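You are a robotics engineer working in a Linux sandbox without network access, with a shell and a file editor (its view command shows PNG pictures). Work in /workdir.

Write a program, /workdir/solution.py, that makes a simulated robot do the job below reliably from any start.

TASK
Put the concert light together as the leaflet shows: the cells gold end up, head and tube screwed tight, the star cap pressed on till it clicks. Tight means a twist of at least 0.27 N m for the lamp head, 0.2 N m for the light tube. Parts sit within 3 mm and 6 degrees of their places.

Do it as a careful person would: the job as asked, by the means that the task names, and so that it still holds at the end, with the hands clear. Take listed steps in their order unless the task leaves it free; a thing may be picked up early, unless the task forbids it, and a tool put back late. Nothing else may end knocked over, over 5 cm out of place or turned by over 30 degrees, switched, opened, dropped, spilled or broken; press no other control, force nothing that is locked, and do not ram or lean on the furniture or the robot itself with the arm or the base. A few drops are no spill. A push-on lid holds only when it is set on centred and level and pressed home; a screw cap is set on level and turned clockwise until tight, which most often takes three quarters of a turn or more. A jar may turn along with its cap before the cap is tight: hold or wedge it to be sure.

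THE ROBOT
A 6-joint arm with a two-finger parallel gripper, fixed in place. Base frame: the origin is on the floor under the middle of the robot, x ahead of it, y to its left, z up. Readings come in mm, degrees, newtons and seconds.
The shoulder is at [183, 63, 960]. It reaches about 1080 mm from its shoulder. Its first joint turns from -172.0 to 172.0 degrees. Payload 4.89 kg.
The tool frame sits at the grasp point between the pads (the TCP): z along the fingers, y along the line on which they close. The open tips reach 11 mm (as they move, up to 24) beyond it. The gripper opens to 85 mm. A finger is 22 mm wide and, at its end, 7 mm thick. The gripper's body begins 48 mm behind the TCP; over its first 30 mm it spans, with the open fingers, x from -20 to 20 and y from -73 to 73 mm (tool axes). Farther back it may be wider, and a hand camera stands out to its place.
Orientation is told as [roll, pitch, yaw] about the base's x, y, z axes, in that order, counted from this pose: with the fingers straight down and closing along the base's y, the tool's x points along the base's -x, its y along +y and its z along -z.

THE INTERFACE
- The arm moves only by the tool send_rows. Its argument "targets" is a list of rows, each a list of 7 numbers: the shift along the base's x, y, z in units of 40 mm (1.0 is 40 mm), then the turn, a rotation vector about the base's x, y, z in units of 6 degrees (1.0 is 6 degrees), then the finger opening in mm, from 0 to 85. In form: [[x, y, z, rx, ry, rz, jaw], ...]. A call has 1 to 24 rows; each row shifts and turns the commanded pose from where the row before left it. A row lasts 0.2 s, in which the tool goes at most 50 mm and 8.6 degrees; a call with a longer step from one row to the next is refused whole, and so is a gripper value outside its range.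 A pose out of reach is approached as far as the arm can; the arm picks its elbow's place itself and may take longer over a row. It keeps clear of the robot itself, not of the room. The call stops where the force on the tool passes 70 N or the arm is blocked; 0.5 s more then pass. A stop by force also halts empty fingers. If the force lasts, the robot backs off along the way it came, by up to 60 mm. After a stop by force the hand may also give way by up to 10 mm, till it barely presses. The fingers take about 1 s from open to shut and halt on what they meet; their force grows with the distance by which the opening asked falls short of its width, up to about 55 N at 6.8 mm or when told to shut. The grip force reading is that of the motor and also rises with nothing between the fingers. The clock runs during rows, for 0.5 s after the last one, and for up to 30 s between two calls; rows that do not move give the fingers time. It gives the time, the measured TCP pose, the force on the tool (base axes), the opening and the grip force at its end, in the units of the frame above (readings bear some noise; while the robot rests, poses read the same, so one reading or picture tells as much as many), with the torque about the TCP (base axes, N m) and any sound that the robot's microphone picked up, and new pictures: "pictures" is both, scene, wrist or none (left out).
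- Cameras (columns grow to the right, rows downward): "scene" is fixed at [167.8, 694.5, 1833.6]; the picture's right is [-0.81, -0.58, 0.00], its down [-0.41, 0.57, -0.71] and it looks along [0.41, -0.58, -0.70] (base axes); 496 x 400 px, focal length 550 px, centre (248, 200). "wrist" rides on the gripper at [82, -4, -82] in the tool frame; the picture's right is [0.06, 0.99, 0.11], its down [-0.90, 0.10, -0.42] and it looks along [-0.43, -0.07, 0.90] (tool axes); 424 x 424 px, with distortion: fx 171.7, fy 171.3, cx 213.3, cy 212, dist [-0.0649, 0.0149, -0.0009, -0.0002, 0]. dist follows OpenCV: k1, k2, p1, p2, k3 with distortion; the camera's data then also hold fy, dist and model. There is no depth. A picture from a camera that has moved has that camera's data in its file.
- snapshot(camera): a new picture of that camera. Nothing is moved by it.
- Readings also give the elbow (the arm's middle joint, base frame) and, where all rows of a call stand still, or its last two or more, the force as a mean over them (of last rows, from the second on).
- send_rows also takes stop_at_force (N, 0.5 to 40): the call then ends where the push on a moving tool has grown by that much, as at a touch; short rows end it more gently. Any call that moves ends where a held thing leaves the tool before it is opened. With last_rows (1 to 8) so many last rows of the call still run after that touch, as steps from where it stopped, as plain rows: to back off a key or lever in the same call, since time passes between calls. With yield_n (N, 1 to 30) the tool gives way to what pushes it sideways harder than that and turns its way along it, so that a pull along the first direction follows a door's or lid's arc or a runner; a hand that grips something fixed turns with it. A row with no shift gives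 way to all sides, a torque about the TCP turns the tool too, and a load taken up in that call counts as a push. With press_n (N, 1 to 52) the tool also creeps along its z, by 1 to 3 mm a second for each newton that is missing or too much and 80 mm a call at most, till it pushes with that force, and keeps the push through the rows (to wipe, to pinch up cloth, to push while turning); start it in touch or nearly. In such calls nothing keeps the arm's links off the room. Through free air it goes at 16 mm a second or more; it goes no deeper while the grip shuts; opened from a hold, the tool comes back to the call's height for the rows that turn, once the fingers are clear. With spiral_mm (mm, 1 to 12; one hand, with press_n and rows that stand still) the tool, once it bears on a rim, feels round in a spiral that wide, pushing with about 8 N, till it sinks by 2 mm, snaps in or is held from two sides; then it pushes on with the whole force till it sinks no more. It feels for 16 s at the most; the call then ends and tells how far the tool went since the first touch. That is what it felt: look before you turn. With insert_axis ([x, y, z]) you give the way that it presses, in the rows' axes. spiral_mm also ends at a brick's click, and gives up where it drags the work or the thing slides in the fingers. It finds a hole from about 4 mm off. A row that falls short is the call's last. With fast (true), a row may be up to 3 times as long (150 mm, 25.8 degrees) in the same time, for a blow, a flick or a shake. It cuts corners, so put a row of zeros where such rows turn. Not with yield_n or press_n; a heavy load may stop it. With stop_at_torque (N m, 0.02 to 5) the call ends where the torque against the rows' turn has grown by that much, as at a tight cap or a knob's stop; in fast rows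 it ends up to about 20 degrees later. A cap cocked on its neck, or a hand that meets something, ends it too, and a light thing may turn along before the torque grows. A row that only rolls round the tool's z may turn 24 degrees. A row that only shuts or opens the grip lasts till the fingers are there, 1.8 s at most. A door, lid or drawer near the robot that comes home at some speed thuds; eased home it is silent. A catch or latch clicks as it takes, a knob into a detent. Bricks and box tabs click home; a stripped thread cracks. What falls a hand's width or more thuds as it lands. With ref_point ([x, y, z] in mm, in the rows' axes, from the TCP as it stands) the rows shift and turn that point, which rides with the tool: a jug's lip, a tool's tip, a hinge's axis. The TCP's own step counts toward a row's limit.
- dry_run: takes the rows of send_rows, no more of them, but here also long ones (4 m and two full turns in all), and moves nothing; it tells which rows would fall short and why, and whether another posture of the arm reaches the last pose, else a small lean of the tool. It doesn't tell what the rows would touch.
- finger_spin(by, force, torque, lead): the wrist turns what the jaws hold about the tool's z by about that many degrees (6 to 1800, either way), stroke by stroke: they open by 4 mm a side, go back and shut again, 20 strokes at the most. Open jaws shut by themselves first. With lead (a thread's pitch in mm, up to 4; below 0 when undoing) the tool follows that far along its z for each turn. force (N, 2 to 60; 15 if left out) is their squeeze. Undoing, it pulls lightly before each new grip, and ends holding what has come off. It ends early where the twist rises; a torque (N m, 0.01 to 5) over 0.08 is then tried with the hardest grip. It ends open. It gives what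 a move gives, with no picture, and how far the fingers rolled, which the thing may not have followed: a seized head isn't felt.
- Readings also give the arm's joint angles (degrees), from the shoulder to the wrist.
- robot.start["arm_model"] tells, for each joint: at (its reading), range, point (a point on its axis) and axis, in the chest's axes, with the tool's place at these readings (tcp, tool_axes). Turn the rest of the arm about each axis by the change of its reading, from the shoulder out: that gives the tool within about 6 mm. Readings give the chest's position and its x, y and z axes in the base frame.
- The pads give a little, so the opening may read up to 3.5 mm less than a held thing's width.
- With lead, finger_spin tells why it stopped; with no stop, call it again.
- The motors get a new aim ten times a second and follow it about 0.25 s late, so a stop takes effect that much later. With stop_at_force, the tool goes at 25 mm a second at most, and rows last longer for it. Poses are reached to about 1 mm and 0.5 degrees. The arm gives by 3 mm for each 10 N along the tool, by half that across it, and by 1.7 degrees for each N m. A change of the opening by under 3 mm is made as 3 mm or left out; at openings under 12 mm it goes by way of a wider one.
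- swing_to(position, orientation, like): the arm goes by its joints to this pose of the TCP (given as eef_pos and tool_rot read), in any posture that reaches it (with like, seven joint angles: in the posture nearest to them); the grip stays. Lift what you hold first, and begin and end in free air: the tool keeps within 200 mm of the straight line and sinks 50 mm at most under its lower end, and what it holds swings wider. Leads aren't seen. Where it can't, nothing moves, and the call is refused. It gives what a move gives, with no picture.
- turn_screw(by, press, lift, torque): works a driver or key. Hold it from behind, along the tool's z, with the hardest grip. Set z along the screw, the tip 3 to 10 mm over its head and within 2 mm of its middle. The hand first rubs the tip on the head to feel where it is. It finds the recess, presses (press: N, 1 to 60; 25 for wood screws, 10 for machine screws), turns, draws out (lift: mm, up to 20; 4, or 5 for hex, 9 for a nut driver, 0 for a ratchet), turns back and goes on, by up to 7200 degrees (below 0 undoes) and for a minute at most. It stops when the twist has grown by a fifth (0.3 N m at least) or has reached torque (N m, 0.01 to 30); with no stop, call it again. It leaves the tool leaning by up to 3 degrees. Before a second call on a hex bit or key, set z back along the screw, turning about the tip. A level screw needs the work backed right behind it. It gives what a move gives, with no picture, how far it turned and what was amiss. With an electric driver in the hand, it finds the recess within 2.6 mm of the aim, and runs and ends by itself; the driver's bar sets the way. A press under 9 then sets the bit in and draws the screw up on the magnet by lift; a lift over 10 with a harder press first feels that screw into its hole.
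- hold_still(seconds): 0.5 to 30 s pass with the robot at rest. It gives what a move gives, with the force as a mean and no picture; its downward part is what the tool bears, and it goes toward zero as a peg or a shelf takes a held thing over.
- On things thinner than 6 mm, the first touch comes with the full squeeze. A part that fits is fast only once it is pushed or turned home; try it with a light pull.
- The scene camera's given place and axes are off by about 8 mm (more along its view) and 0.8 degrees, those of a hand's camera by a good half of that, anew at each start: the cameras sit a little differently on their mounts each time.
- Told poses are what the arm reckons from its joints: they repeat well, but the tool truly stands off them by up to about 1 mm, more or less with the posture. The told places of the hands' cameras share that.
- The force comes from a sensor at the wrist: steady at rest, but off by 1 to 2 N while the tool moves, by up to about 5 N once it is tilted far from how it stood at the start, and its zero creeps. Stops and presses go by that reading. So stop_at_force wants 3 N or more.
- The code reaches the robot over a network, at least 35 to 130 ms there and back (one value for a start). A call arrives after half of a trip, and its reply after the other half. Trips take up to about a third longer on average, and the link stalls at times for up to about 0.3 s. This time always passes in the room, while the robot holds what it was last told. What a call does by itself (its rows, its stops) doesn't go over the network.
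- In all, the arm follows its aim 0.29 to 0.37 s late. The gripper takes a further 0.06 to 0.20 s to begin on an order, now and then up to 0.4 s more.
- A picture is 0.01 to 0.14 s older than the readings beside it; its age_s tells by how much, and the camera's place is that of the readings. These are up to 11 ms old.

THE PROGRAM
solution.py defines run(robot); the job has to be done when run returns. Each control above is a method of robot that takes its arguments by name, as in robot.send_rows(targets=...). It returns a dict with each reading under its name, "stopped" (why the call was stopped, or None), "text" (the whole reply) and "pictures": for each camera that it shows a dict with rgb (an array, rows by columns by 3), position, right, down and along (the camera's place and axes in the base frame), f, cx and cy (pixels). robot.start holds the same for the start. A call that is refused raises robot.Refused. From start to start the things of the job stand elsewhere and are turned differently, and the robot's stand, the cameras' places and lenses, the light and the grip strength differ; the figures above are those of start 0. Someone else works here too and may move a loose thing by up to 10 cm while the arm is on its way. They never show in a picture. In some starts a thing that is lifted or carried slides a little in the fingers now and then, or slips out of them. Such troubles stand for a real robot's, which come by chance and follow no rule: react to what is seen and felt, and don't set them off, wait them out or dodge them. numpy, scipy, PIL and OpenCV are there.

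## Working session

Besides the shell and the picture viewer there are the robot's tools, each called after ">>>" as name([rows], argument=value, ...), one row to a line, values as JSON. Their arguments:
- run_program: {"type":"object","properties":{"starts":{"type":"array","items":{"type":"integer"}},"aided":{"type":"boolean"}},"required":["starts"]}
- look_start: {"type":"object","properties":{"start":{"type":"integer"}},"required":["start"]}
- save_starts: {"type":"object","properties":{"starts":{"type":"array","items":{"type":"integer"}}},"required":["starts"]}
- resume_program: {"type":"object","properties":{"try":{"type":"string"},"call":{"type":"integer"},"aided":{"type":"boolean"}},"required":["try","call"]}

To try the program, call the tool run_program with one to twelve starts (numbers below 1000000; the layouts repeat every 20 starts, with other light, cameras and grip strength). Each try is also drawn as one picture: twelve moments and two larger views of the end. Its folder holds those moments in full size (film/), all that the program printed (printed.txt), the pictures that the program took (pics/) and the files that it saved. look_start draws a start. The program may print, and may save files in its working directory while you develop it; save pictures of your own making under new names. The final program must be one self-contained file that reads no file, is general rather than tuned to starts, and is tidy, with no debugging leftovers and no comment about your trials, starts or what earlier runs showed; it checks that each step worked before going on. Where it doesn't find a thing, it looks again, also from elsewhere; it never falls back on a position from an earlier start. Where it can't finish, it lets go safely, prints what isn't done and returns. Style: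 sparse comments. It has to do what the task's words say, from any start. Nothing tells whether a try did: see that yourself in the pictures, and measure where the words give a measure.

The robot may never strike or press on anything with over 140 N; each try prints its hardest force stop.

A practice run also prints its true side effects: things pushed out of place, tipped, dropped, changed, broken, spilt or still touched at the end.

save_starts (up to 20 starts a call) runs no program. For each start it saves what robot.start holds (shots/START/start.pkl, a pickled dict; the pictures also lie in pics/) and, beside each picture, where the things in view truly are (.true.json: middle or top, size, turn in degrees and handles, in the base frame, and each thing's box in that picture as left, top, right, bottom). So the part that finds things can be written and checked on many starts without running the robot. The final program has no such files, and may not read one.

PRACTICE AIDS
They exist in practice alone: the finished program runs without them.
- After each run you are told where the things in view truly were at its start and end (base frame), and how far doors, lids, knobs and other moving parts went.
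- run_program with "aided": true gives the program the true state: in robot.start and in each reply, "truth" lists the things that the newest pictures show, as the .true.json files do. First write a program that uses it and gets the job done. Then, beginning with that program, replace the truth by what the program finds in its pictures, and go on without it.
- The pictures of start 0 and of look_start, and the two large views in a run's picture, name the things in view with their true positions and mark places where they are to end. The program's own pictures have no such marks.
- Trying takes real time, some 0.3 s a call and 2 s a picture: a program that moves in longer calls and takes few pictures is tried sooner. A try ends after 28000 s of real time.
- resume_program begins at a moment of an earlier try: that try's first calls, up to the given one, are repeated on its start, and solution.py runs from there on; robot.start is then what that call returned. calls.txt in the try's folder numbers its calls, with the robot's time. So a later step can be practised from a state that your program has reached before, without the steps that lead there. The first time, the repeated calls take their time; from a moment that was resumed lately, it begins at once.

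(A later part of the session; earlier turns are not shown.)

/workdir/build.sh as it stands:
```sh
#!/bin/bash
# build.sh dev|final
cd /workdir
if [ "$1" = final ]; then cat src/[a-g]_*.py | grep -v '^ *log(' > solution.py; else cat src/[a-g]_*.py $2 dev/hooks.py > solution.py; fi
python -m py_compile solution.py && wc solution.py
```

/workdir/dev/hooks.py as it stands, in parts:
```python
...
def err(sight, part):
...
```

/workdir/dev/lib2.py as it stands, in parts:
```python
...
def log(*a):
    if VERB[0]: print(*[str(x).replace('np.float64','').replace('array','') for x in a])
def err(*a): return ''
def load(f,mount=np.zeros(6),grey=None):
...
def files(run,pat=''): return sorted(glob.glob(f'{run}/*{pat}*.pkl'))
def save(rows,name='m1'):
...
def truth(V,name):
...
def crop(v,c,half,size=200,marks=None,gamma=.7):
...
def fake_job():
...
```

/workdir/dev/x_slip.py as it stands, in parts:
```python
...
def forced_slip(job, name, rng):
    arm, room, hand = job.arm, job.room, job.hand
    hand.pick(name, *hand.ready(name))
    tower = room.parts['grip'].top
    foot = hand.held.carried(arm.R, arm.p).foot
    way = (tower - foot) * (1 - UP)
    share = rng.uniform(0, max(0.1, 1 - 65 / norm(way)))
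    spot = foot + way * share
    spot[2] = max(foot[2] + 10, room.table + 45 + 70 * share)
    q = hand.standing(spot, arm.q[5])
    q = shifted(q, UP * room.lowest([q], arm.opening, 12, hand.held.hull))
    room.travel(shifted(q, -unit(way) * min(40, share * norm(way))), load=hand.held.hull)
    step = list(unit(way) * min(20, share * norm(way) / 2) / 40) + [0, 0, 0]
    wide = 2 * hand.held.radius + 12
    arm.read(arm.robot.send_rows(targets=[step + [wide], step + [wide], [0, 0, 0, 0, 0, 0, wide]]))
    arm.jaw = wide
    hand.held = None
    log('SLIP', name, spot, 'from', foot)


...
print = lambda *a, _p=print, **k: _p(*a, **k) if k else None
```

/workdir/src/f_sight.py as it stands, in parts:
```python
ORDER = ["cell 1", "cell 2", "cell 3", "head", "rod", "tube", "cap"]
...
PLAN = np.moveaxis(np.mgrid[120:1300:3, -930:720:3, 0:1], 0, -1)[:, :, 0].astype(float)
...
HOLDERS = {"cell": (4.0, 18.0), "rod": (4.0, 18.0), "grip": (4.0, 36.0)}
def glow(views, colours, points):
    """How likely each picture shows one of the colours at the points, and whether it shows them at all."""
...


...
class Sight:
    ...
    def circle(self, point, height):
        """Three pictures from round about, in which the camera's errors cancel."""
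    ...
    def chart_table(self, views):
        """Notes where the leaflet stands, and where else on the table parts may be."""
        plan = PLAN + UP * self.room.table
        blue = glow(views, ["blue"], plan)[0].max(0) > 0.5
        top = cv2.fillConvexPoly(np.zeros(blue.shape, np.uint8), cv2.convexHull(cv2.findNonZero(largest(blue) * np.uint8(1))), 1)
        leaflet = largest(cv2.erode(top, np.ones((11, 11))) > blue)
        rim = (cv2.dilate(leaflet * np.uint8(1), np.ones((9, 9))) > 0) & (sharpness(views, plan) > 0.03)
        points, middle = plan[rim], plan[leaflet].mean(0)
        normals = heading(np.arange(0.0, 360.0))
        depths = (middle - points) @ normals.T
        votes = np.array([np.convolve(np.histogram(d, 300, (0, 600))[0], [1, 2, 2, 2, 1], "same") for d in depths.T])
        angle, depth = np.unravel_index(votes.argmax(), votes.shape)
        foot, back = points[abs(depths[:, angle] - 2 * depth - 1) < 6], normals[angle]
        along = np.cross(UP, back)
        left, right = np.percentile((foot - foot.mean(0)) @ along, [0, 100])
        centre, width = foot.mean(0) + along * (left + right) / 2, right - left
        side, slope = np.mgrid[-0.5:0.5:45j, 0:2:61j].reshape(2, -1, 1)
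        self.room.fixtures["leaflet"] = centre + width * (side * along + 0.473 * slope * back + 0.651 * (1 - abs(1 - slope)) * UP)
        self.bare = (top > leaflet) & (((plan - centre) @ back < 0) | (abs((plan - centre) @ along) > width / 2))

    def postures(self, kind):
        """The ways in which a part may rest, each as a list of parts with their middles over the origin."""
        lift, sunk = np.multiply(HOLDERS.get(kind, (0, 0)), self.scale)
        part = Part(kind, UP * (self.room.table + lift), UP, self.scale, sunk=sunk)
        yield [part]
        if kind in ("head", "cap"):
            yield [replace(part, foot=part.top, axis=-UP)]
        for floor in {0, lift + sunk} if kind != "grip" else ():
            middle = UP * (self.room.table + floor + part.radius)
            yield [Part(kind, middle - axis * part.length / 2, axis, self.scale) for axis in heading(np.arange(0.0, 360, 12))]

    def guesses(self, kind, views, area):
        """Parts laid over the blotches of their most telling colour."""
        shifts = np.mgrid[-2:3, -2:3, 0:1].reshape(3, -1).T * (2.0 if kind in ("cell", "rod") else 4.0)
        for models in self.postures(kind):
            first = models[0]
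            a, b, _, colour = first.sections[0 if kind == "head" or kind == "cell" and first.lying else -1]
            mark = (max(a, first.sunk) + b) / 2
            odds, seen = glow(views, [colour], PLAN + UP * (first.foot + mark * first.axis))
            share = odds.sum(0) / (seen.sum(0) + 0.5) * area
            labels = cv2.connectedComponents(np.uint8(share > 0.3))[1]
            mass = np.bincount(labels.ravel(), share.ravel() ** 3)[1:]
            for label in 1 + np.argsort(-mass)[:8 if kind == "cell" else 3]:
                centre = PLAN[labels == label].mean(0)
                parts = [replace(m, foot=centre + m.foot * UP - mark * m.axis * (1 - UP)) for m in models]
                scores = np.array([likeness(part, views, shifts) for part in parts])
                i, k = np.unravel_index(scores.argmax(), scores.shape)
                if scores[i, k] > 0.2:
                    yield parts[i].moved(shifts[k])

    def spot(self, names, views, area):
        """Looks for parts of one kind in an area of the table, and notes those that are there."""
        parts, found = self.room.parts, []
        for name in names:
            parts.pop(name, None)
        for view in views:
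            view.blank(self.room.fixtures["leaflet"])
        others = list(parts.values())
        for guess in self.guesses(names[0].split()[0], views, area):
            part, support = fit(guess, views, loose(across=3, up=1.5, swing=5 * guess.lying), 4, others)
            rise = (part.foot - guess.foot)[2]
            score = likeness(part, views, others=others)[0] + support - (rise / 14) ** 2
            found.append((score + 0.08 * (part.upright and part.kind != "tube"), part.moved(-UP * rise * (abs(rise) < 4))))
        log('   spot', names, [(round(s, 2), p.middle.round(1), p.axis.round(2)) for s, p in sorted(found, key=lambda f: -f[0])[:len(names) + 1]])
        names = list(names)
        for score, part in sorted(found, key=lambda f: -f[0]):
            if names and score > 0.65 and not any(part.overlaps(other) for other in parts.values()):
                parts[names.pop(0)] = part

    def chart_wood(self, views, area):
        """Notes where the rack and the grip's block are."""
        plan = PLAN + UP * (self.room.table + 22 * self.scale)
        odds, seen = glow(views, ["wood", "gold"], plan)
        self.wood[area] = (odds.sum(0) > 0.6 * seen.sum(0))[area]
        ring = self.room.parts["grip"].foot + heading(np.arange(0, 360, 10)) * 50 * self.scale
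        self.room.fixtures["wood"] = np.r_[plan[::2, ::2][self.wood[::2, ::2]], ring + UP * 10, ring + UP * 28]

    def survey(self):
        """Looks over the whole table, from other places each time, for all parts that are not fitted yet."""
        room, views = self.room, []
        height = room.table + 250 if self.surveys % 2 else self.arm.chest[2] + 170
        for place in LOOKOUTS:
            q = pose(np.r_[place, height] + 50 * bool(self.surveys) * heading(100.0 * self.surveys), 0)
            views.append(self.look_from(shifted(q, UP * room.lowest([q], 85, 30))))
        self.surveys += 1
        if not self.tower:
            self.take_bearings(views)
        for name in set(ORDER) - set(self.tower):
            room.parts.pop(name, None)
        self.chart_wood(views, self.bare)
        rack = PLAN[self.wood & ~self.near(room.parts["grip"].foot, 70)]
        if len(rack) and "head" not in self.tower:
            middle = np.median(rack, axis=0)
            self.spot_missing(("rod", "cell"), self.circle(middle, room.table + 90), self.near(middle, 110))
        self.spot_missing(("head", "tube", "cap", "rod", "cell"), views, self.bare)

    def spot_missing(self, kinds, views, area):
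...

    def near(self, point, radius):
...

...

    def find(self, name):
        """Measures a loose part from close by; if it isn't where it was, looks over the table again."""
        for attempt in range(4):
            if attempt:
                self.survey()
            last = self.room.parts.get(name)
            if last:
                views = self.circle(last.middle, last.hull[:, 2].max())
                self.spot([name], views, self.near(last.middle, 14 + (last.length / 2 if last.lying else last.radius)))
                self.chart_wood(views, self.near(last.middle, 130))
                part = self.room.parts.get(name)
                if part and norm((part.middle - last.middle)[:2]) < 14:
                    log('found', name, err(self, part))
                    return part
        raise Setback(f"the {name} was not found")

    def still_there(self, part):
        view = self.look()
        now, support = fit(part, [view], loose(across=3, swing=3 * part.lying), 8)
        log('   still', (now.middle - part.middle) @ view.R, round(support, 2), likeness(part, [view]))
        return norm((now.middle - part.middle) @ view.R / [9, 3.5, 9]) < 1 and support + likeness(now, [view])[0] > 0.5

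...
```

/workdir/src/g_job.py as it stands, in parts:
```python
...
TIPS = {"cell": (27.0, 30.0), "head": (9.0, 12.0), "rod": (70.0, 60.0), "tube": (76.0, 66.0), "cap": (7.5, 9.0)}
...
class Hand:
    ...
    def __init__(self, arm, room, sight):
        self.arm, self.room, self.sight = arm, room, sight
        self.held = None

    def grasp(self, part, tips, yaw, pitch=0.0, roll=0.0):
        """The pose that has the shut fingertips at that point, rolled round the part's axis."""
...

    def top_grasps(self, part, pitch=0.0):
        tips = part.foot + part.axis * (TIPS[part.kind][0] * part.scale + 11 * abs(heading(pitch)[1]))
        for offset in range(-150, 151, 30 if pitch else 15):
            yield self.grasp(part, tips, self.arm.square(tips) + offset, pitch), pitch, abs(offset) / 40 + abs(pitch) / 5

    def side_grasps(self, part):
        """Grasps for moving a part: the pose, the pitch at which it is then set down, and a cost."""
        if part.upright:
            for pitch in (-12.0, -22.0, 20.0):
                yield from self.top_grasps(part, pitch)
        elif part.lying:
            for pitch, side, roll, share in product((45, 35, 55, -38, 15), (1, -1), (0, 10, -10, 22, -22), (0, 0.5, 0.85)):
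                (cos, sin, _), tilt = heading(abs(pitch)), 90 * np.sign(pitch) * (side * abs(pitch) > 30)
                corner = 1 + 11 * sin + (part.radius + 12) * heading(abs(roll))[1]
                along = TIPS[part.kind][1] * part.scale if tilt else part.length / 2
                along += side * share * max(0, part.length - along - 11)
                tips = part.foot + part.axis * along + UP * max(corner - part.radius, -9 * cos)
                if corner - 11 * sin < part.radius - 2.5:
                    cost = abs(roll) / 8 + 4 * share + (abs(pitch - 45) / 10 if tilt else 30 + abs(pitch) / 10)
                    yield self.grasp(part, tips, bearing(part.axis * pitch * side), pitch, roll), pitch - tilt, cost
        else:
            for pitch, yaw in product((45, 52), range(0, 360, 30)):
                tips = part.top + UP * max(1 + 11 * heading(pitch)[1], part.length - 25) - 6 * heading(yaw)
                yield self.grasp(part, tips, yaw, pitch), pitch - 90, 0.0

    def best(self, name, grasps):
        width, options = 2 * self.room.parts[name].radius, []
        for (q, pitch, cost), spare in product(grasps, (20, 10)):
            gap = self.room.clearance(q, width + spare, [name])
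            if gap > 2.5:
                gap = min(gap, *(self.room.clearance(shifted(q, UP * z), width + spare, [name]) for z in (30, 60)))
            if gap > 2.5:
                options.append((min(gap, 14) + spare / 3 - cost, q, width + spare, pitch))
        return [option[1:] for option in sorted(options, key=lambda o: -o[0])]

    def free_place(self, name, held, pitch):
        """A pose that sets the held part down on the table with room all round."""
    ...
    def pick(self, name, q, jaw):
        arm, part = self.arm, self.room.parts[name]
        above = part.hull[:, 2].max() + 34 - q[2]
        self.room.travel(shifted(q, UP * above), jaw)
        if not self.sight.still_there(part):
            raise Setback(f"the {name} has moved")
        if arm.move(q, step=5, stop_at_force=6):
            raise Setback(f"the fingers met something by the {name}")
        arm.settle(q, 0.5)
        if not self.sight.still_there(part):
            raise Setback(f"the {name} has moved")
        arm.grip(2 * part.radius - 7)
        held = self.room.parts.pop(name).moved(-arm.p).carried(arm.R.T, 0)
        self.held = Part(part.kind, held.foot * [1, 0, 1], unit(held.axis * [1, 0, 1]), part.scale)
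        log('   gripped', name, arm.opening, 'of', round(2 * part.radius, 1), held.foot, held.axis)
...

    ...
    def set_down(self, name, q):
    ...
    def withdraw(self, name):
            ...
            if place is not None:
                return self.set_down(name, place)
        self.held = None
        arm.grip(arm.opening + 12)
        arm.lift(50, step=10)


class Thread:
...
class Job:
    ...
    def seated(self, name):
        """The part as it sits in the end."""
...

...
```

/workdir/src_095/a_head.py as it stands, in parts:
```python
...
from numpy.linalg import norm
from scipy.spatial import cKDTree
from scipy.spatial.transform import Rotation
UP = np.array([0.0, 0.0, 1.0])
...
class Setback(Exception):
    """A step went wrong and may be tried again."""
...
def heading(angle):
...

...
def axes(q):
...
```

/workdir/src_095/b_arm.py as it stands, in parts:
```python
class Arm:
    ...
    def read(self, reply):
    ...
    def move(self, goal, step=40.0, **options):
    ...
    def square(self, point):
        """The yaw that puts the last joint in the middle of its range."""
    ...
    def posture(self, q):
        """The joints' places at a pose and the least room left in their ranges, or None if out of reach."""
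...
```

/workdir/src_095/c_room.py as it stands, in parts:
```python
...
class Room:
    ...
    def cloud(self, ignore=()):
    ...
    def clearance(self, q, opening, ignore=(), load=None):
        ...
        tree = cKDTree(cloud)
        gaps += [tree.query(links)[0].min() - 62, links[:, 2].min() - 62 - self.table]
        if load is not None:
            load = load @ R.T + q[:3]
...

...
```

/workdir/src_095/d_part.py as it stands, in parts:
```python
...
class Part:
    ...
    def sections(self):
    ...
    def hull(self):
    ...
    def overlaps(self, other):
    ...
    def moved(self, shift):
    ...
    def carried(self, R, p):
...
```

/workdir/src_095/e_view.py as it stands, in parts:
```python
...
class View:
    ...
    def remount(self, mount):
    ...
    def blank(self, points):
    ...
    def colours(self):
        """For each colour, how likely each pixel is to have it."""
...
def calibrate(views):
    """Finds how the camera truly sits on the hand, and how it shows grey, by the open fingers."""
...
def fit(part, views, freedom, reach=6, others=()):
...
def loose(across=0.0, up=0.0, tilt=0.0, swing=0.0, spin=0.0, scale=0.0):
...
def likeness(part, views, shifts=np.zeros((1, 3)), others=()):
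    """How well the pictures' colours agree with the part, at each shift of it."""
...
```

```bash
cd /workdir && python - <<'E'
def sub(f,a,b):
    s=open(f).read(); assert s.count(a)==1,(f,a,s.count(a)); open(f,'w').write(s.replace(a,b))
def between(f,a,b,new):
    s=open(f).read(); i=s.index(a); j=s.index(b,i); open(f,'w').write(s[:i]+new+s[j:])
f='src/c_room.py'
sub(f,'''        gaps += [tree.query(links)[0].min() - 62, links[:, 2].min() - 62 - self.table]
''','''        stand = links - posture[0][0]
        gaps += [tree.query(links)[0].min() - 62, links[:, 2].min() - 62 - self.table,
                 np.maximum(norm(stand[:, :2], axis=1) - 260, stand[:, 2] + 100).min()]
''')
f='src/f_sight.py'
between(f,'    def postures(self, kind):','    def chart_wood(','''    def postures(self, kind):
        """The ways in which a part may rest: lists of parts with their middles over the origin, and where they may be."""
        rack = cv2.blur(np.float32(self.wood), (11, 11))
        lift, sunk = np.multiply(HOLDERS.get(kind, (0, 0)), self.scale)
        part = Part(kind, UP * self.room.table, UP, self.scale)
        if kind in HOLDERS:
            yield [replace(part.moved(UP * lift), sunk=sunk)], (rack > 0.2) | (kind == "grip")
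        if kind in ("head", "cap"):
            yield [replace(part, foot=part.top, axis=-UP)], rack < 0.5
        for floor, where in [(0, rack < 0.5), (lift + sunk, rack > 0.2)][:(kind != "grip") * (1 + (kind in HOLDERS))]:
            middle = part.foot + UP * (floor + part.radius)
            yield [part.moved(UP * floor)], where
            yield [replace(part, foot=middle - axis * part.length / 2, axis=axis) for axis in heading(np.arange(0.0, 360, 12))], where

    def guesses(self, kind, views, area):
        """Parts laid over the blotches of their most telling colour."""
        shifts = np.mgrid[-2:3, -2:3, 0:1].reshape(3, -1).T * (2.0 if kind in ("cell", "rod") else 4.0)
        for models, where in self.postures(kind):
            first = models[0]
            a, b, _, colour = first.sections[0 if kind == "head" or kind == "cell" and first.lying else -1]
            mark = (max(a, first.sunk) + b) / 2
            odds, seen = glow(views, [colour], PLAN + UP * (first.foot + mark * first.axis))
            share = odds.sum(0) / (seen.sum(0) + 0.5) * (area & where)
            labels = cv2.connectedComponents(np.uint8(share > 0.3))[1]
            mass = np.bincount(labels.ravel(), share.ravel() ** 3)[1:]
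            for label in 1 + np.argsort(-mass)[:6 if kind == "cell" else 3]:
                centre = PLAN[labels == label].mean(0)
                parts = [replace(m, foot=centre + m.foot * UP - mark * m.axis * (1 - UP)) for m in models]
                scores = np.array([likeness(part, views, shifts) for part in parts])
                i, k = np.unravel_index(scores.argmax(), scores.shape)
                if scores[i, k] > 0.2:
                    part = parts[i].moved(shifts[k])
                    yield from [part] + [replace(part, foot=part.top, axis=-part.axis)] * int(part.lying and kind != "rod")

    def spot(self, names, views, area, last=None):
        """Looks for parts of one kind in an area of the table, and notes those that are there."""
        parts, found = self.room.parts, []
        for name in names:
            parts.pop(name, None)
        for view in views:
            view.blank(self.room.fixtures["leaflet"])
        others = list(parts.values())
        for guess in [*self.guesses(names[0].split()[0], views, area), *[last] * bool(last)]:
            part, support = fit(guess, views, loose(across=3, up=1.5, swing=5 * guess.lying), 4, others)
            rise = (part.foot - guess.foot)[2]
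            score = likeness(part, views, others=others)[0] + support - (rise / 14) ** 2
            found.append((score + 0.08 * (part.upright and part.kind != "tube"), part.moved(-UP * rise * (abs(rise) < 4))))
        log('   spot', names, [(round(s, 2), p.middle.round(1), p.axis.round(2)) for s, p in sorted(found, key=lambda f: -f[0])[:len(names) + 1]])
        names = list(names)
        for score, part in sorted(found, key=lambda f: -f[0]):
            if names and score > 0.65 and not any(part.overlaps(other) for other in parts.values()):
                parts[names.pop(0)] = part

''')
sub(f,'''        self.bare = (top > leaflet) & (((plan''','''        inner = cv2.erode(top, np.ones((21, 21)), borderValue=0)
        self.bare = (inner > leaflet) & (((plan''')
E
cat > dev/e1.py <<'E'
# evaluate spot() on all surveys / circles of a run against truth
exec(open('/workdir/dev/lib2.py').read())
import re
from multiprocessing import Pool
def setup(r):
    F=files(r); V=[load(f) for f in F[:6]]
    J=fake_job(); S=J.sight; L=open(r+'/log.txt').read()
    S.scale,J.room.table=map(float,re.findall(r'scale ([0-9.]+) table ([0-9.]+)',L)[-1])
    S.mount,S.grey=calibrate(V)
    for v in V: v.grey=S.grey; v.remount(S.mount)
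    S.chart_table(V); S.spot(['grip'],V,S.bare); S.tower=['grip']; S.chart_wood(V,S.bare)
    return J,V
def groups(r,kind):
    F=files(r); out=[]; cur=[]
    for f in F:
        st=pickle.load(open(f,'rb'))['stack']
        k='survey' if st[-1]=='survey' else 'find' if st[-2:]==['find','circle'] else None
        if k==kind:
            cur.append(f)
            if len(cur)==(6 if kind=='survey' else 3): out.append(cur); cur=[]
        else: cur=[]
    return out
E
cat > dev/e2.py <<'E'
exec(open('/workdir/dev/e1.py').read())
rows=[]
for r,k in (('runs/098_start3',5),('runs/097_start109',1),('runs/098_start13',4)):
    J,_=setup(r); S=J.sight
    V=[load(f,S.mount,S.grey) for f in groups(r,'survey')[k]]
    for v in V: v.blank(J.room.fixtures['leaflet'])
    t=truth(V,'tube')[0]; c=np.array(t['centre'],float)
    p=Part('tube',c-UP*54*S.scale,UP,S.scale)
    print(r,c,likeness(p,V),[round(likeness(p,[v])[0],2) for v in V],fit(p,V,loose(across=3,up=1.5),4)[1])
    odds,seen=glow(V,['clear'],PLAN+UP*(c[2]+8))
    share=odds.sum(0)/(seen.sum(0)+.5)*S.bare
    im=np.dstack([np.clip(share*500,0,255)]*3); im[...,2]=np.maximum(im[...,2],60*S.bare)
    i,j=int((c[0]-120)/3),int((c[1]+930)/3); im=cv2.circle(np.ascontiguousarray(im),(j,i),14,(255,0,0),1)
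    cr=[crop(v,c,80,150) for v in V]
    for v in V: v.rgb=np.dstack([v.colours['clear']*v.free*255]*3)
    cr2=[crop(v,c,80,150) for v in V]
    rows.append(np.hstack([cv2.resize(im,(420,300),interpolation=cv2.INTER_AREA),np.vstack([np.hstack(cr),np.hstack(cr2)])]))
save(rows)
E
OMP_NUM_THREADS=1 python dev/e2.py | sed 's/np.float64//g'
```

```text
runs/098_start3 [661.  60. 789.] [0.36] [(0.44), (0.0), (0.54), (0.33), (0.24), (0.07)] 0.5278368466014164
runs/097_start109 [ 509. -332.  790.] [0.55] [(0.6), (0.59), (0.0), (0.0), (0.0), (0.54)] 0.47752568350467595
runs/098_start13 [ 570. -300.  799.] [0.47] [(0.5), (0.53), (0.52), (0.0), (0.32), (0.48)] 0.5560354829364859
```

View /workdir/pics/m1.png

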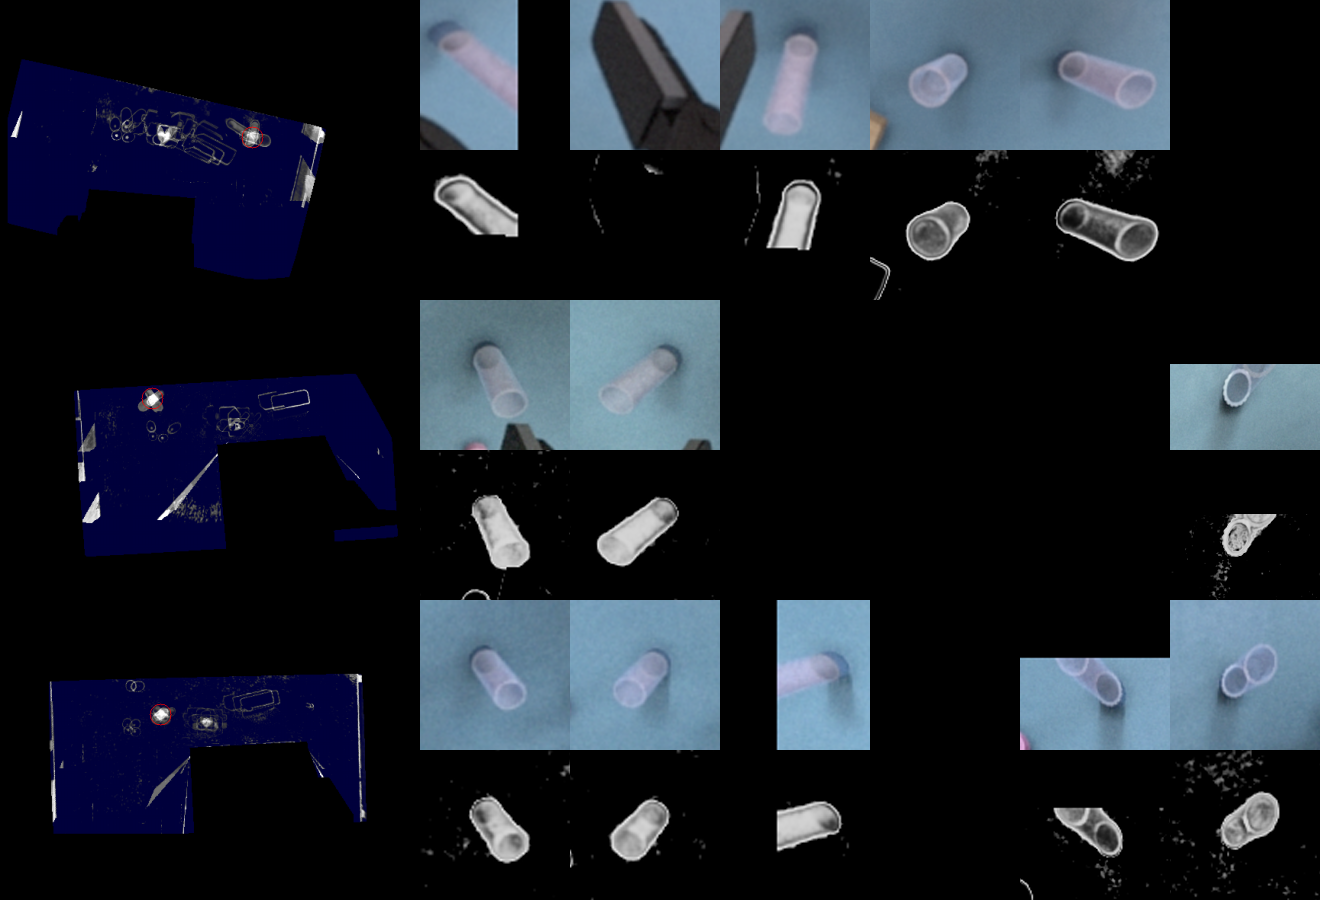

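```bash
cd /workdir && cat > dev/ed.py <<'E'
def sub(f,a,b):
    s=open(f).read(); assert s.count(a)==1,(f,a,s.count(a)); open(f,'w').write(s.replace(a,b))
def between(f,a,b,new):
    s=open(f).read(); i=s.index(a); j=s.index(b,i); open(f,'w').write(s[:i]+new+s[j:])
E
python - <<'E'
exec(open('dev/ed.py').read())
f='src/f_sight.py'
sub('src/a_head.py','from scipy.spatial import cKDTree','from scipy import ndimage\nfrom scipy.spatial import cKDTree')
sub(f,'''            labels = cv2.connectedComponents(np.uint8(share > 0.3))[1]
            mass = np.bincount(labels.ravel(), share.ravel() ** 3)[1:]
            for label in 1 + np.argsort(-mass)[:6 if kind == "cell" else 3]:
''','''            count, labels = cv2.connectedComponents(np.uint8(share > 0.3))
            blob = ndimage.gaussian_filter(share, first.radius / 6) - ndimage.gaussian_filter(share, first.radius / 2)
            peaks = ndimage.maximum(blob, labels, np.arange(count))[1:]
            for label in 1 + np.argsort(-peaks)[:6 if kind in ("cell", "tube") else 3]:
''')
between(f,'    def find(self, name):','    def still_there','''    def find(self, name):
        """Measures a loose part from close by. If it isn't where it was, looks round about, then over the whole table."""
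        parts = self.room.parts
        for _ in range(5):
            if name not in parts:
                self.survey()
            last = parts.get(name)
            if last:
                views = self.circle(last.middle, last.hull[:, 2].max())
                self.chart_wood(views, self.near(last.middle, 130))
                self.spot([name], views, self.near(last.middle, 14 + (last.length / 2 if last.lying else last.radius)))
                if name not in parts:
                    self.spot([name], views, self.near(last.middle, 130))
                if name in parts and norm((parts[name].middle - last.middle)[:2]) < 14:
                    log('found', name, err(self, parts[name]))
                    return parts[name]
        raise Setback(f"the {name} was not found")

''')
sub(f,"def spot(self, names, views, area, last=None):","def spot(self, names, views, area):")
sub(f,"[*self.guesses(names[0].split()[0], views, area), *[last] * bool(last)]","self.guesses(names[0].split()[0], views, area)")
sub(f,"inner = cv2.erode(top, np.ones((21, 21)), borderValue=0)","inner = cv2.erode(top, np.ones((15, 15)), borderValue=0) * (norm(PLAN, axis=2) < 1150)")
E
cat > dev/e3.py <<'E'
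exec(open('/workdir/dev/e1.py').read())
def judge(p,V,kind):
    T=truth(V,kind)
    if not T: return ''
    if p is None: return 'MISSING'
    t=min(T,key=lambda t:norm(t['centre']-p.middle)); e=p.middle-t['centre']
    tilt=np.degrees(np.arccos(p.axis[2]))
    if norm(e)>6.5 or (abs(tilt-t['tilt'])>20 and kind!='rod') or (p.lying and kind=='tube' and p.axis@heading(t['yaw']-90.)<.98 and 0): return f"BAD {e.round()} tilt {tilt:.0f}/{t['tilt']}"
    return ''
def one(r):
    J,_=setup(r); S=J.sight; out=r[5:]
    for k,g in enumerate(groups(r,'survey')[:7]):
        V=[load(f,S.mount,S.grey) for f in g]
        for n in ORDER: J.room.parts.pop(n,None)
        t=time.time()
        S.chart_wood(V,S.bare); S.spot_missing(("head","tube","cap","rod","cell"),V,S.bare)
        out+=f' #{k}({time.time()-t:.0f}s)'
        for n in ORDER:
            j=judge(J.room.parts.get(n),V,n.split()[0])
            if j: out+=f' {n} {j};'
    return out
R=sorted(sum([glob.glob('runs/'+a) for a in sys.argv[1:]],[]))
if __name__=='__main__':
  with Pool(2) as P:
    for l in P.imap(one,R): print(l,flush=True)
E
nproc; OMP_NUM_THREADS=1 timeout 570 python dev/e3.py '098*'
```

```text
2
098_start100 #0(6s) #1(6s) #2(7s) #3(6s) #4(7s) #5(7s) #6(7s)
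098_start104 #0(6s) #1(6s) #2(6s) #3(6s) #4(6s) #5(6s) #6(6s)
098_start109 #0(6s) #1(6s) cell 3 BAD [-6. -5. -0.] tilt 0/0; #2(6s) #3(7s) cell 3 BAD [  6.  11. -17.] tilt 0/0; #4(7s) cell 2 BAD [-3. -6. -4.] tilt 0/0; cell 3 MISSING; rod BAD [-4. 19. -6.] tilt 0/27; #5(8s) rod BAD [ 0.  9. -6.] tilt 0/27; #6(7s) cell 3 BAD [-3. -5. -5.] tilt 0/0; rod BAD [-0.  8. -6.] tilt 0/27;
098_start114 #0(6s) #1(7s) #2(7s) #3(6s) cap MISSING; #4(6s) #5(7s)
098_start119 #0(6s) #1(6s) #2(6s) #3(7s) #4(5s) tube MISSING; #5(6s) #6(5s)
098_start12 #0(6s) #1(6s) #2(6s) #3(6s) #4(6s) cell 3 MISSING; #5(7s)
098_start13 #0(6s) #1(6s) #2(7s) #3(8s) head BAD [-1. -1. -3.] tilt 90/120; #4(5s) #5(6s) #6(6s)
098_start16 #0(6s) #1(7s) #2(7s) #3(7s) cell 3 MISSING; #4(6s) cell 3 MISSING; #5(7s) #6(6s) cell 3 MISSING;
098_start2 #0(5s) cell 3 MISSING; #1(5s) #2(5s) cell 3 MISSING; #3(5s) #4(5s) cell 2 MISSING; cell 3 MISSING; head BAD [ -61. -105.   -1.] tilt 180/120; cap BAD [ 61. 114.   6.] tilt 0/0; #5(6s) head BAD [-2. -1. -4.] tilt 90/120; #6(6s) cell 2 MISSING; cell 3 MISSING; rod BAD [ 3.  6. -6.] tilt 90/71;
098_start3 #0(5s) cell 3 MISSING; tube BAD [17. -5.  0.] tilt 90/90; #1(6s) tube BAD [31. -7.  0.] tilt 90/90; #2(6s) cell 2 MISSING; cell 3 MISSING; tube BAD [29. -7.  0.] tilt 90/90; #3(7s) #4(6s) cell 3 MISSING; #5(7s) #6(6s) cell 2 MISSING; cell 3 MISSING;
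```

```bash
cd /workdir && python - <<'E'
exec(open('dev/ed.py').read())
f='src/f_sight.py'
sub(f,'''        for name in set(ORDER) - set(self.tower):
            room.parts.pop(name, None)
''','')
sub(f,"for all parts that are not fitted yet.","for all parts whose place isn't known.")
sub(f,'''        if len(rack) and "head" not in self.tower:
''','''        if len(rack) and any(name.split()[0] in HOLDERS for name in set(ORDER) - set(room.parts)):
''')
f='src/g_job.py'
sub(f,'''        self.held = None

    def grasp(''','''        self.held, self.tried = None, []

    def grasp(''')
sub(f,'''            if gap > 2.5:
                options.append((min(gap, 14) + spare / 3 - cost, q, width + spare, pitch))
''','''            if gap > 2.5:
                tries = sum(norm(q - old) < 12 for old in self.tried)
                options.append((min(gap, 14) + spare / 3 - cost - 10 * tries, q, width + spare, pitch))
''')
sub(f,'''        above = part.hull[:, 2].max() + 34 - q[2]
''','''        above = part.hull[:, 2].max() + 34 - q[2]
        self.tried.append(q)
''')
sub(f,'''        if arm.move(q, step=5, stop_at_force=6):
            raise Setback(f"the fingers met something by the {name}")
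''','''        if arm.move(q, step=5, stop_at_force=6) or norm(arm.p - q[:3]) > 5:
            raise Setback(f"the fingers did not get down to the {name}")
''')
sub(f,'''                return self.set_down(name, place)
        self.held = None
''','''                return self.set_down(name, place)
        elif self.held:
            lost = self.held.carried(arm.R, arm.p)
            self.room.parts[name] = lost.moved(UP * (self.room.table - lost.hull[:, 2].min()))
        self.held = None
''')
E
cat > dev/e4.py <<'E'
exec(open('/workdir/dev/e1.py').read())
r='runs/098_start119'
J,_=setup(r); S=J.sight
for g in groups(r,'find'):
    V=[load(f,S.mount,S.grey) for f in g]
    T=truth(V,'cap')
    if T and norm((V[0].p-T[0]['centre'])[:2])<20:
        t=T[0]; print(t['centre'],t['tilt'],t['yaw'],end=' ')
        VERB[0]=True; S.spot(['cap'],V,S.near(np.array(t['centre']),25)); VERB[0]=False
E
OMP_NUM_THREADS=1 python dev/e4.py | sed 's/  */ /g'; grep "rearrange cap" runs/098_start119/log.txt | sed 's/  */ /g' | cut -c1-170
```

```text
[496.0, -335.0, 758.0] 0 37.0 spot ['cap'] [((1.47), ([ 496.1, -334.3, 757.8]), ([0., 0., 1.])), ((1.11), ([ 496.1, -334.3, 761.8]), ([ 0., 0., -1.]))]
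[450.0, -365.0, 758.0] 180 -146.0 spot ['cap'] [((1.41), ([ 450.8, -364.8, 757.8]), ([ 0., 0., -1.])), ((1.23), ([ 449. , -367.4, 757.8]), ([0., 0., 1.]))]
[539.0, -393.0, 765.0] 94 -149.0 spot ['cap'] [((1.35), ([ 539.4, -393.1, 765.5]), ([ 0.62, -0.78, 0. ])), ((1.11), ([ 541.2, -396. , 765.5]), ([-0.46, 0.89, 0. ]))]
[542.0, -389.0, 758.0] 180 -25.0 spot ['cap'] [((1.37), ([ 542.4, -389. , 757.8]), ([ 0., 0., -1.])), ((1.05), ([ 542.5, -389.2, 757.8]), ([0., 0., 1.]))]
[541.0, -391.0, 765.0] 94 -132.0 spot ['cap'] [((1.31), ([ 541.3, -390.5, 765.5]), ([ 0.61, -0.8 , 0. ])), ((1.08), ([ 543.3, -393.8, 765.5]), ([-0.49, 0.87, 0. ]))]
[541.0, -391.0, 758.0] 180 107.0 spot ['cap'] [((1.4), ([ 541.2, -391.3, 757.8]), ([ 0., 0., -1.])), ((1.37), ([ 541.2, -391.3, 751.4]), ([0., 0., 1.]))]
[539.0, -394.0, 765.0] 94 40.0 spot ['cap'] [((1.31), ([ 539.4, -394. , 765.5]), ([ 0.59, -0.81, 0. ])), ((1.11), ([ 540.4, -395.5, 757.8]), ([0., 0., 1.]))]
[541.0, -392.0, 758.0] 180 -120.0 spot ['cap'] [((1.35), ([ 540.8, -391.7, 757.8]), ([ 0., 0., -1.])), ((1.34), ([ 540.9, -391.9, 751.4]), ([0., 0., 1.]))]
[542.0, -392.0, 765.0] 94 -144.0 spot ['cap'] [((1.31), ([ 542.3, -391.6, 765.5]), ([ 0.61, -0.8 , 0. ])), ((1.1), ([ 543.8, -393.1, 765.5]), ([-0.52, 0.85, 0. ]))]
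[540.0, -391.0, 758.0] 180 25.0 spot ['cap'] [((1.37), ([ 540.7, -390.8, 757.8]), ([ 0., 0., -1.])), ((1.23), ([ 539.8, -389.6, 757.8]), ([0., 0., 1.]))]
[540.0, -391.0, 765.0] 94 28.0 spot ['cap'] [((1.33), ([ 539.9, -391. , 765.5]), ([ 0.63, -0.78, 0. ])), ((1.09), ([ 542.1, -394.4, 765.5]), ([-0.51, 0.86, 0. ]))]
[542.0, -392.0, 758.0] 180 162.0 spot ['cap'] [((1.36), ([ 542.2, -391.6, 757.8]), ([ 0., 0., -1.])), ((1.33), ([ 542.3, -391.9, 751.3]), ([0., 0., 1.]))]
[540.0, -391.0, 765.0] 94 50.0 spot ['cap'] [((1.32), ([ 540.6, -390.5, 765.5]), ([ 0.62, -0.78, 0. ])), ((1.08), ([ 542.3, -393.4, 765.5]), ([-0.48, 0.88, 0. ]))]
[540.0, -392.0, 758.0] 180 -70.0 spot ['cap'] [((1.37), ([ 540.7, -391.8, 757.8]), ([ 0., 0., -1.])), ((1.08), ([ 540.5, -391.9, 757.8]), ([0., 0., 1.]))]
[547.0, -386.0, 765.0] 94 -139.0 spot ['cap'] [((1.31), ([ 547.2, -385.8, 765.5]), ([ 0.58, -0.82, 0. ])), ((1.08), ([ 547.6, -386.7, 757.8]), ([0., 0., 1.]))]
[540.0, -391.0, 758.0] 0 170.0 spot ['cap'] [((1.46), ([ 540.6, -390.7, 757.8]), ([0., 0., 1.])), ((1.09), ([ 540.6, -390.7, 761.9]), ([ 0., 0., -1.]))]
[150] rearrange cap [ 462.36 -364.77 772.71 0. 52. 0. ] 52.47617021276599 -38 [ 530.74 -378.32 776.89 -29.79 -23.6 -51.61]
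[183] rearrange cap [ 532.41 -379.94 773.18 -48.2 -26.49 118.8 ] 52.47617021276599 -35 [ 535.25 -384.01 776.34 -27.43 -21.73 -51.61]
[218] rearrange cap [ 554.03 -388.98 772.71 0. 52. 0. ] 52.47617021276599 -38 [ 530.74 -378.32 776.89 -29.79 -23.6 -51.61]
[251] rearrange cap [ 534.27 -377.66 773.18 -47.98 -26.89 119.27] 52.47617021276599 -35 [ 535.25 -384.01 776.34 -27.43 -21.73 -51.61]
[290] rearrange cap [ 552.8 -391.28 772.71 0. 52. 0. ] 52.47617021276599 -38 [ 530.74 -378.32 776.89 -29.79 -23.6 -51.61]
[323] rearrange cap [ 530.08 -382.18 776.85 -44.39 -33.49 114.89] 52.47617021276599 -35 [ 532.87 -381. 776.34 -27.43 -21.73 -51.61]
[357] rearrange cap [ 552.42 -391.77 772.71 0. 52. -0. ] 52.47617021276599 -38 [ 530.74 -378.32 776.89 -29.79 -23.6 -51.61]
[389] rearrange cap [ 532.37 -378.32 776.85 -43.53 -34.6 116.33] 52.47617021276599 -35 [ 532.87 -381. 776.34 -27.43 -21.73 -51.61]
[422] rearrange cap [ 552.32 -390.86 772.71 0. 52. 0. ] 52.47617021276599 -38 [ 530.74 -378.32 776.89 -29.79 -23.6 -51.61]
[454] rearrange cap [ 531.04 -379.33 776.85 -44.3 -33.61 115.04] 52.47617021276599 -35 [ 532.87 -381. 776.34 -27.43 -21.73 -51.61]
[489] rearrange cap [ 553.77 -391.61 772.71 0. 52. 0. ] 52.47617021276599 -38 [ 530.74 -378.32 776.89 -29.79 -23.6 -51.61]
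[521] rearrange cap [ 533.55 -376.37 773.18 -48.56 -25.82 118. ] 52.47617021276599 -35 [ 535.25 -384.01 776.34 -27.43 -21.73 -51.61]
[554] rearrange cap [ 552.3 -391.76 772.71 0. 52. 0. ] 52.47617021276599 -38 [ 530.74 -378.32 776.89 -29.79 -23.6 -51.61]
[586] rearrange cap [ 558.29 -400.64 773.18 43.85 33.2 -52.87] 52.47617021276599 -35 [ 535.25 -384.01 776.34 -27.43 -21.73 -51.61]
```

```bash
cd /workdir && python - <<'E'
exec(open('dev/ed.py').read())
sub('src/f_sight.py',"support - (rise / 14) ** 2","support - min(0.45, (rise / 7.5) ** 4)")
f='src/g_job.py'
between(f,'    def top_grasps(','    def side_grasps','''    def top_grasps(self, part, pitch=0.0):
        """Grasps from all round of a part that stands on either end."""
        sin, low = heading(pitch)[1], min(part.foot, part.top, key=lambda end: end[2])
        height = TIPS[part.kind][0] * part.scale if part.upright and abs(pitch) < 30 else max(1, part.length - 25)
        for offset in range(-150, 151, 30 if pitch else 15):
            yaw = self.arm.square(low) + offset
            tips = low + UP * (height + 11 * abs(sin)) - 8 * sin * heading(yaw)
            yield self.grasp(part, tips, yaw, pitch), pitch, abs(offset) / 40 + abs(pitch) / 5

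''')
sub(f,'''        if part.upright:
            for pitch in (-12.0, -22.0, 20.0):
                yield from self.top_grasps(part, pitch)
        elif part.lying:
''','''        if part.lying:
''')
between(f,'''        else:
            for pitch, yaw in product((45, 52)''','    def best(','''        else:
            for pitch in (-12, -22, 20, -38, 35, 50):
                tilt = 90 * np.sign(pitch) * (not part.upright and abs(pitch) > 30)
                for q, _, cost in self.top_grasps(part, pitch):
                    yield q, pitch - tilt, cost + 30 * (not tilt)

''')
E
cat > dev/e5.py <<'E'
exec(open('/workdir/dev/e1.py').read())
def one(r):
    J,V=setup(r); S=J.sight; room=J.room; H=J.hand; s=S.scale
    rng=np.random.default_rng(int(r.split('start')[1])); out=[]
    grip=room.parts['grip']
    for name,how in (('cell 1','l'),('head','l'),('head','u'),('head','i'),('rod','l'),('rod','l'),('tube','l'),('cap','u'),('cap','u'),('cap','i')):
        kind=name.split()[0]; room.parts={'grip':grip}
        for n in ORDER[:ORDER.index(name)]: room.parts[n]=J.seated(n)[0]
        T=truth(V,kind)
        if not T: continue
        a=np.array(T[0]['centre'],float); tree=cKDTree(room.cloud()[:,:2][room.cloud()[:,2]<room.table+130])
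        while True:
            c=(a+(grip.foot-a)*rng.uniform(.3,1)+rng.normal(0,35,3))*(1-UP)+UP*room.table
            p=Part(kind,c,UP,s)
            if how=='i': p=replace(p,foot=p.top,axis=-UP)
            if how=='l': ax=heading(rng.uniform(0,360)); p=replace(p,foot=c+UP*p.radius-ax*p.length/2,axis=ax)
            i,j=int((c[0]-120)/3),int((c[1]+930)/3)
            if tree.query(p.hull[:,:2])[0].min()>4 and norm((c-grip.foot)[:2])>50 and S.bare[i,j]: break
        room.parts[name]=p; t=time.time()
        ok=bool(p.upright and H.best(name,H.top_grasps(p)))
        if not ok:
            for q,jaw,pitch in H.best(name,H.side_grasps(p))[:4]:
                if H.free_place(name,p.moved(-q[:3]).carried(axes(q).T,0),pitch) is not None: ok=True; break
        dl=cKDTree(room.fixtures['leaflet']).query(p.hull)[0].min()
        out.append((kind+how,ok,round(norm((c-grip.foot)[:2])),round(dl),round(time.time()-t,1)))
    return out
R=sorted(sum([glob.glob('runs/'+a) for a in sys.argv[1:]],[]))
with Pool(2) as P: A=sum(P.map(one,R),[])
for k in sorted({a[0] for a in A}):
    B=[a for a in A if a[0]==k]; print(k,sum(a[1] for a in B),'/',len(B),'tmax',max(a[4] for a in B),[a[2:4] for a in B if not a[1]])
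E
OMP_NUM_THREADS=1 timeout 570 python dev/e5.py '095*' '097_start1??'
```

```text
capi 12 / 22 tmax 2.6 [(98, 135), (282, 266), (117, 240), (107, 119), (185, 123), (104, 259), (125, 172), (106, 263), (175, 102), (143, 78)]
capu 44 / 44 tmax 0.9 []
celll 14 / 22 tmax 1.8 [(168, 98), (62, 147), (133, 90), (156, 250), (137, 210), (66, 135), (67, 169), (102, 25)]
headi 20 / 22 tmax 2.3 [(94, 55), (113, 115)]
headl 14 / 22 tmax 3.2 [(174, 180), (92, 58), (205, 82), (92, 114), (118, 34), (114, 81), (90, 99), (107, 57)]
headu 22 / 22 tmax 0.6 []
rodl 43 / 44 tmax 1.1 [(132, 94)]
tubel 22 / 22 tmax 2.0 []
```

```bash
cd /workdir && sed -i 's/(-12, -22, 20, -38, 35, 50)/(-12, -22, 20, -36, 35, 53)/' src/g_job.py && sed -i 's/H.side_grasps(p))\[:4\]/H.side_grasps(p))/; s/is not None: ok=True; break/is not None: ok=1+(abs(p.moved(-q[:3]).carried(axes(q).T,0).carried(axes(pose(c,0,pitch)),0).axis[2]-p.axis[2])<.5 and not p.upright); break/; s/sum(a\[1\] for a in B)/sum(a[1]>0 for a in B),"moveonly",sum(a[1]==2 for a in B)/' dev/e5.py && OMP_NUM_THREADS=1 timeout 570 python dev/e5.py '095*' '097_start1??'
```

```text
capi 22 moveonly 0 / 22 tmax 4.3 []
capu 44 moveonly 0 / 44 tmax 0.9 []
celll 18 moveonly 8 / 22 tmax 2.6 [(62, 147), (66, 135), (67, 169), (102, 25)]
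headi 22 moveonly 0 / 22 tmax 4.9 []
headl 22 moveonly 7 / 22 tmax 14.0 []
headu 22 moveonly 0 / 22 tmax 0.6 []
rodl 43 moveonly 12 / 44 tmax 1.1 [(132, 94)]
tubel 22 moveonly 4 / 22 tmax 2.0 []
```

```bash
cd /workdir && sed -i 's/^    hand.held = None$//' dev/x_slip.py && ./build.sh dev dev/x_slip.py
```

```text
 1314  8167 66459 solution.py
```

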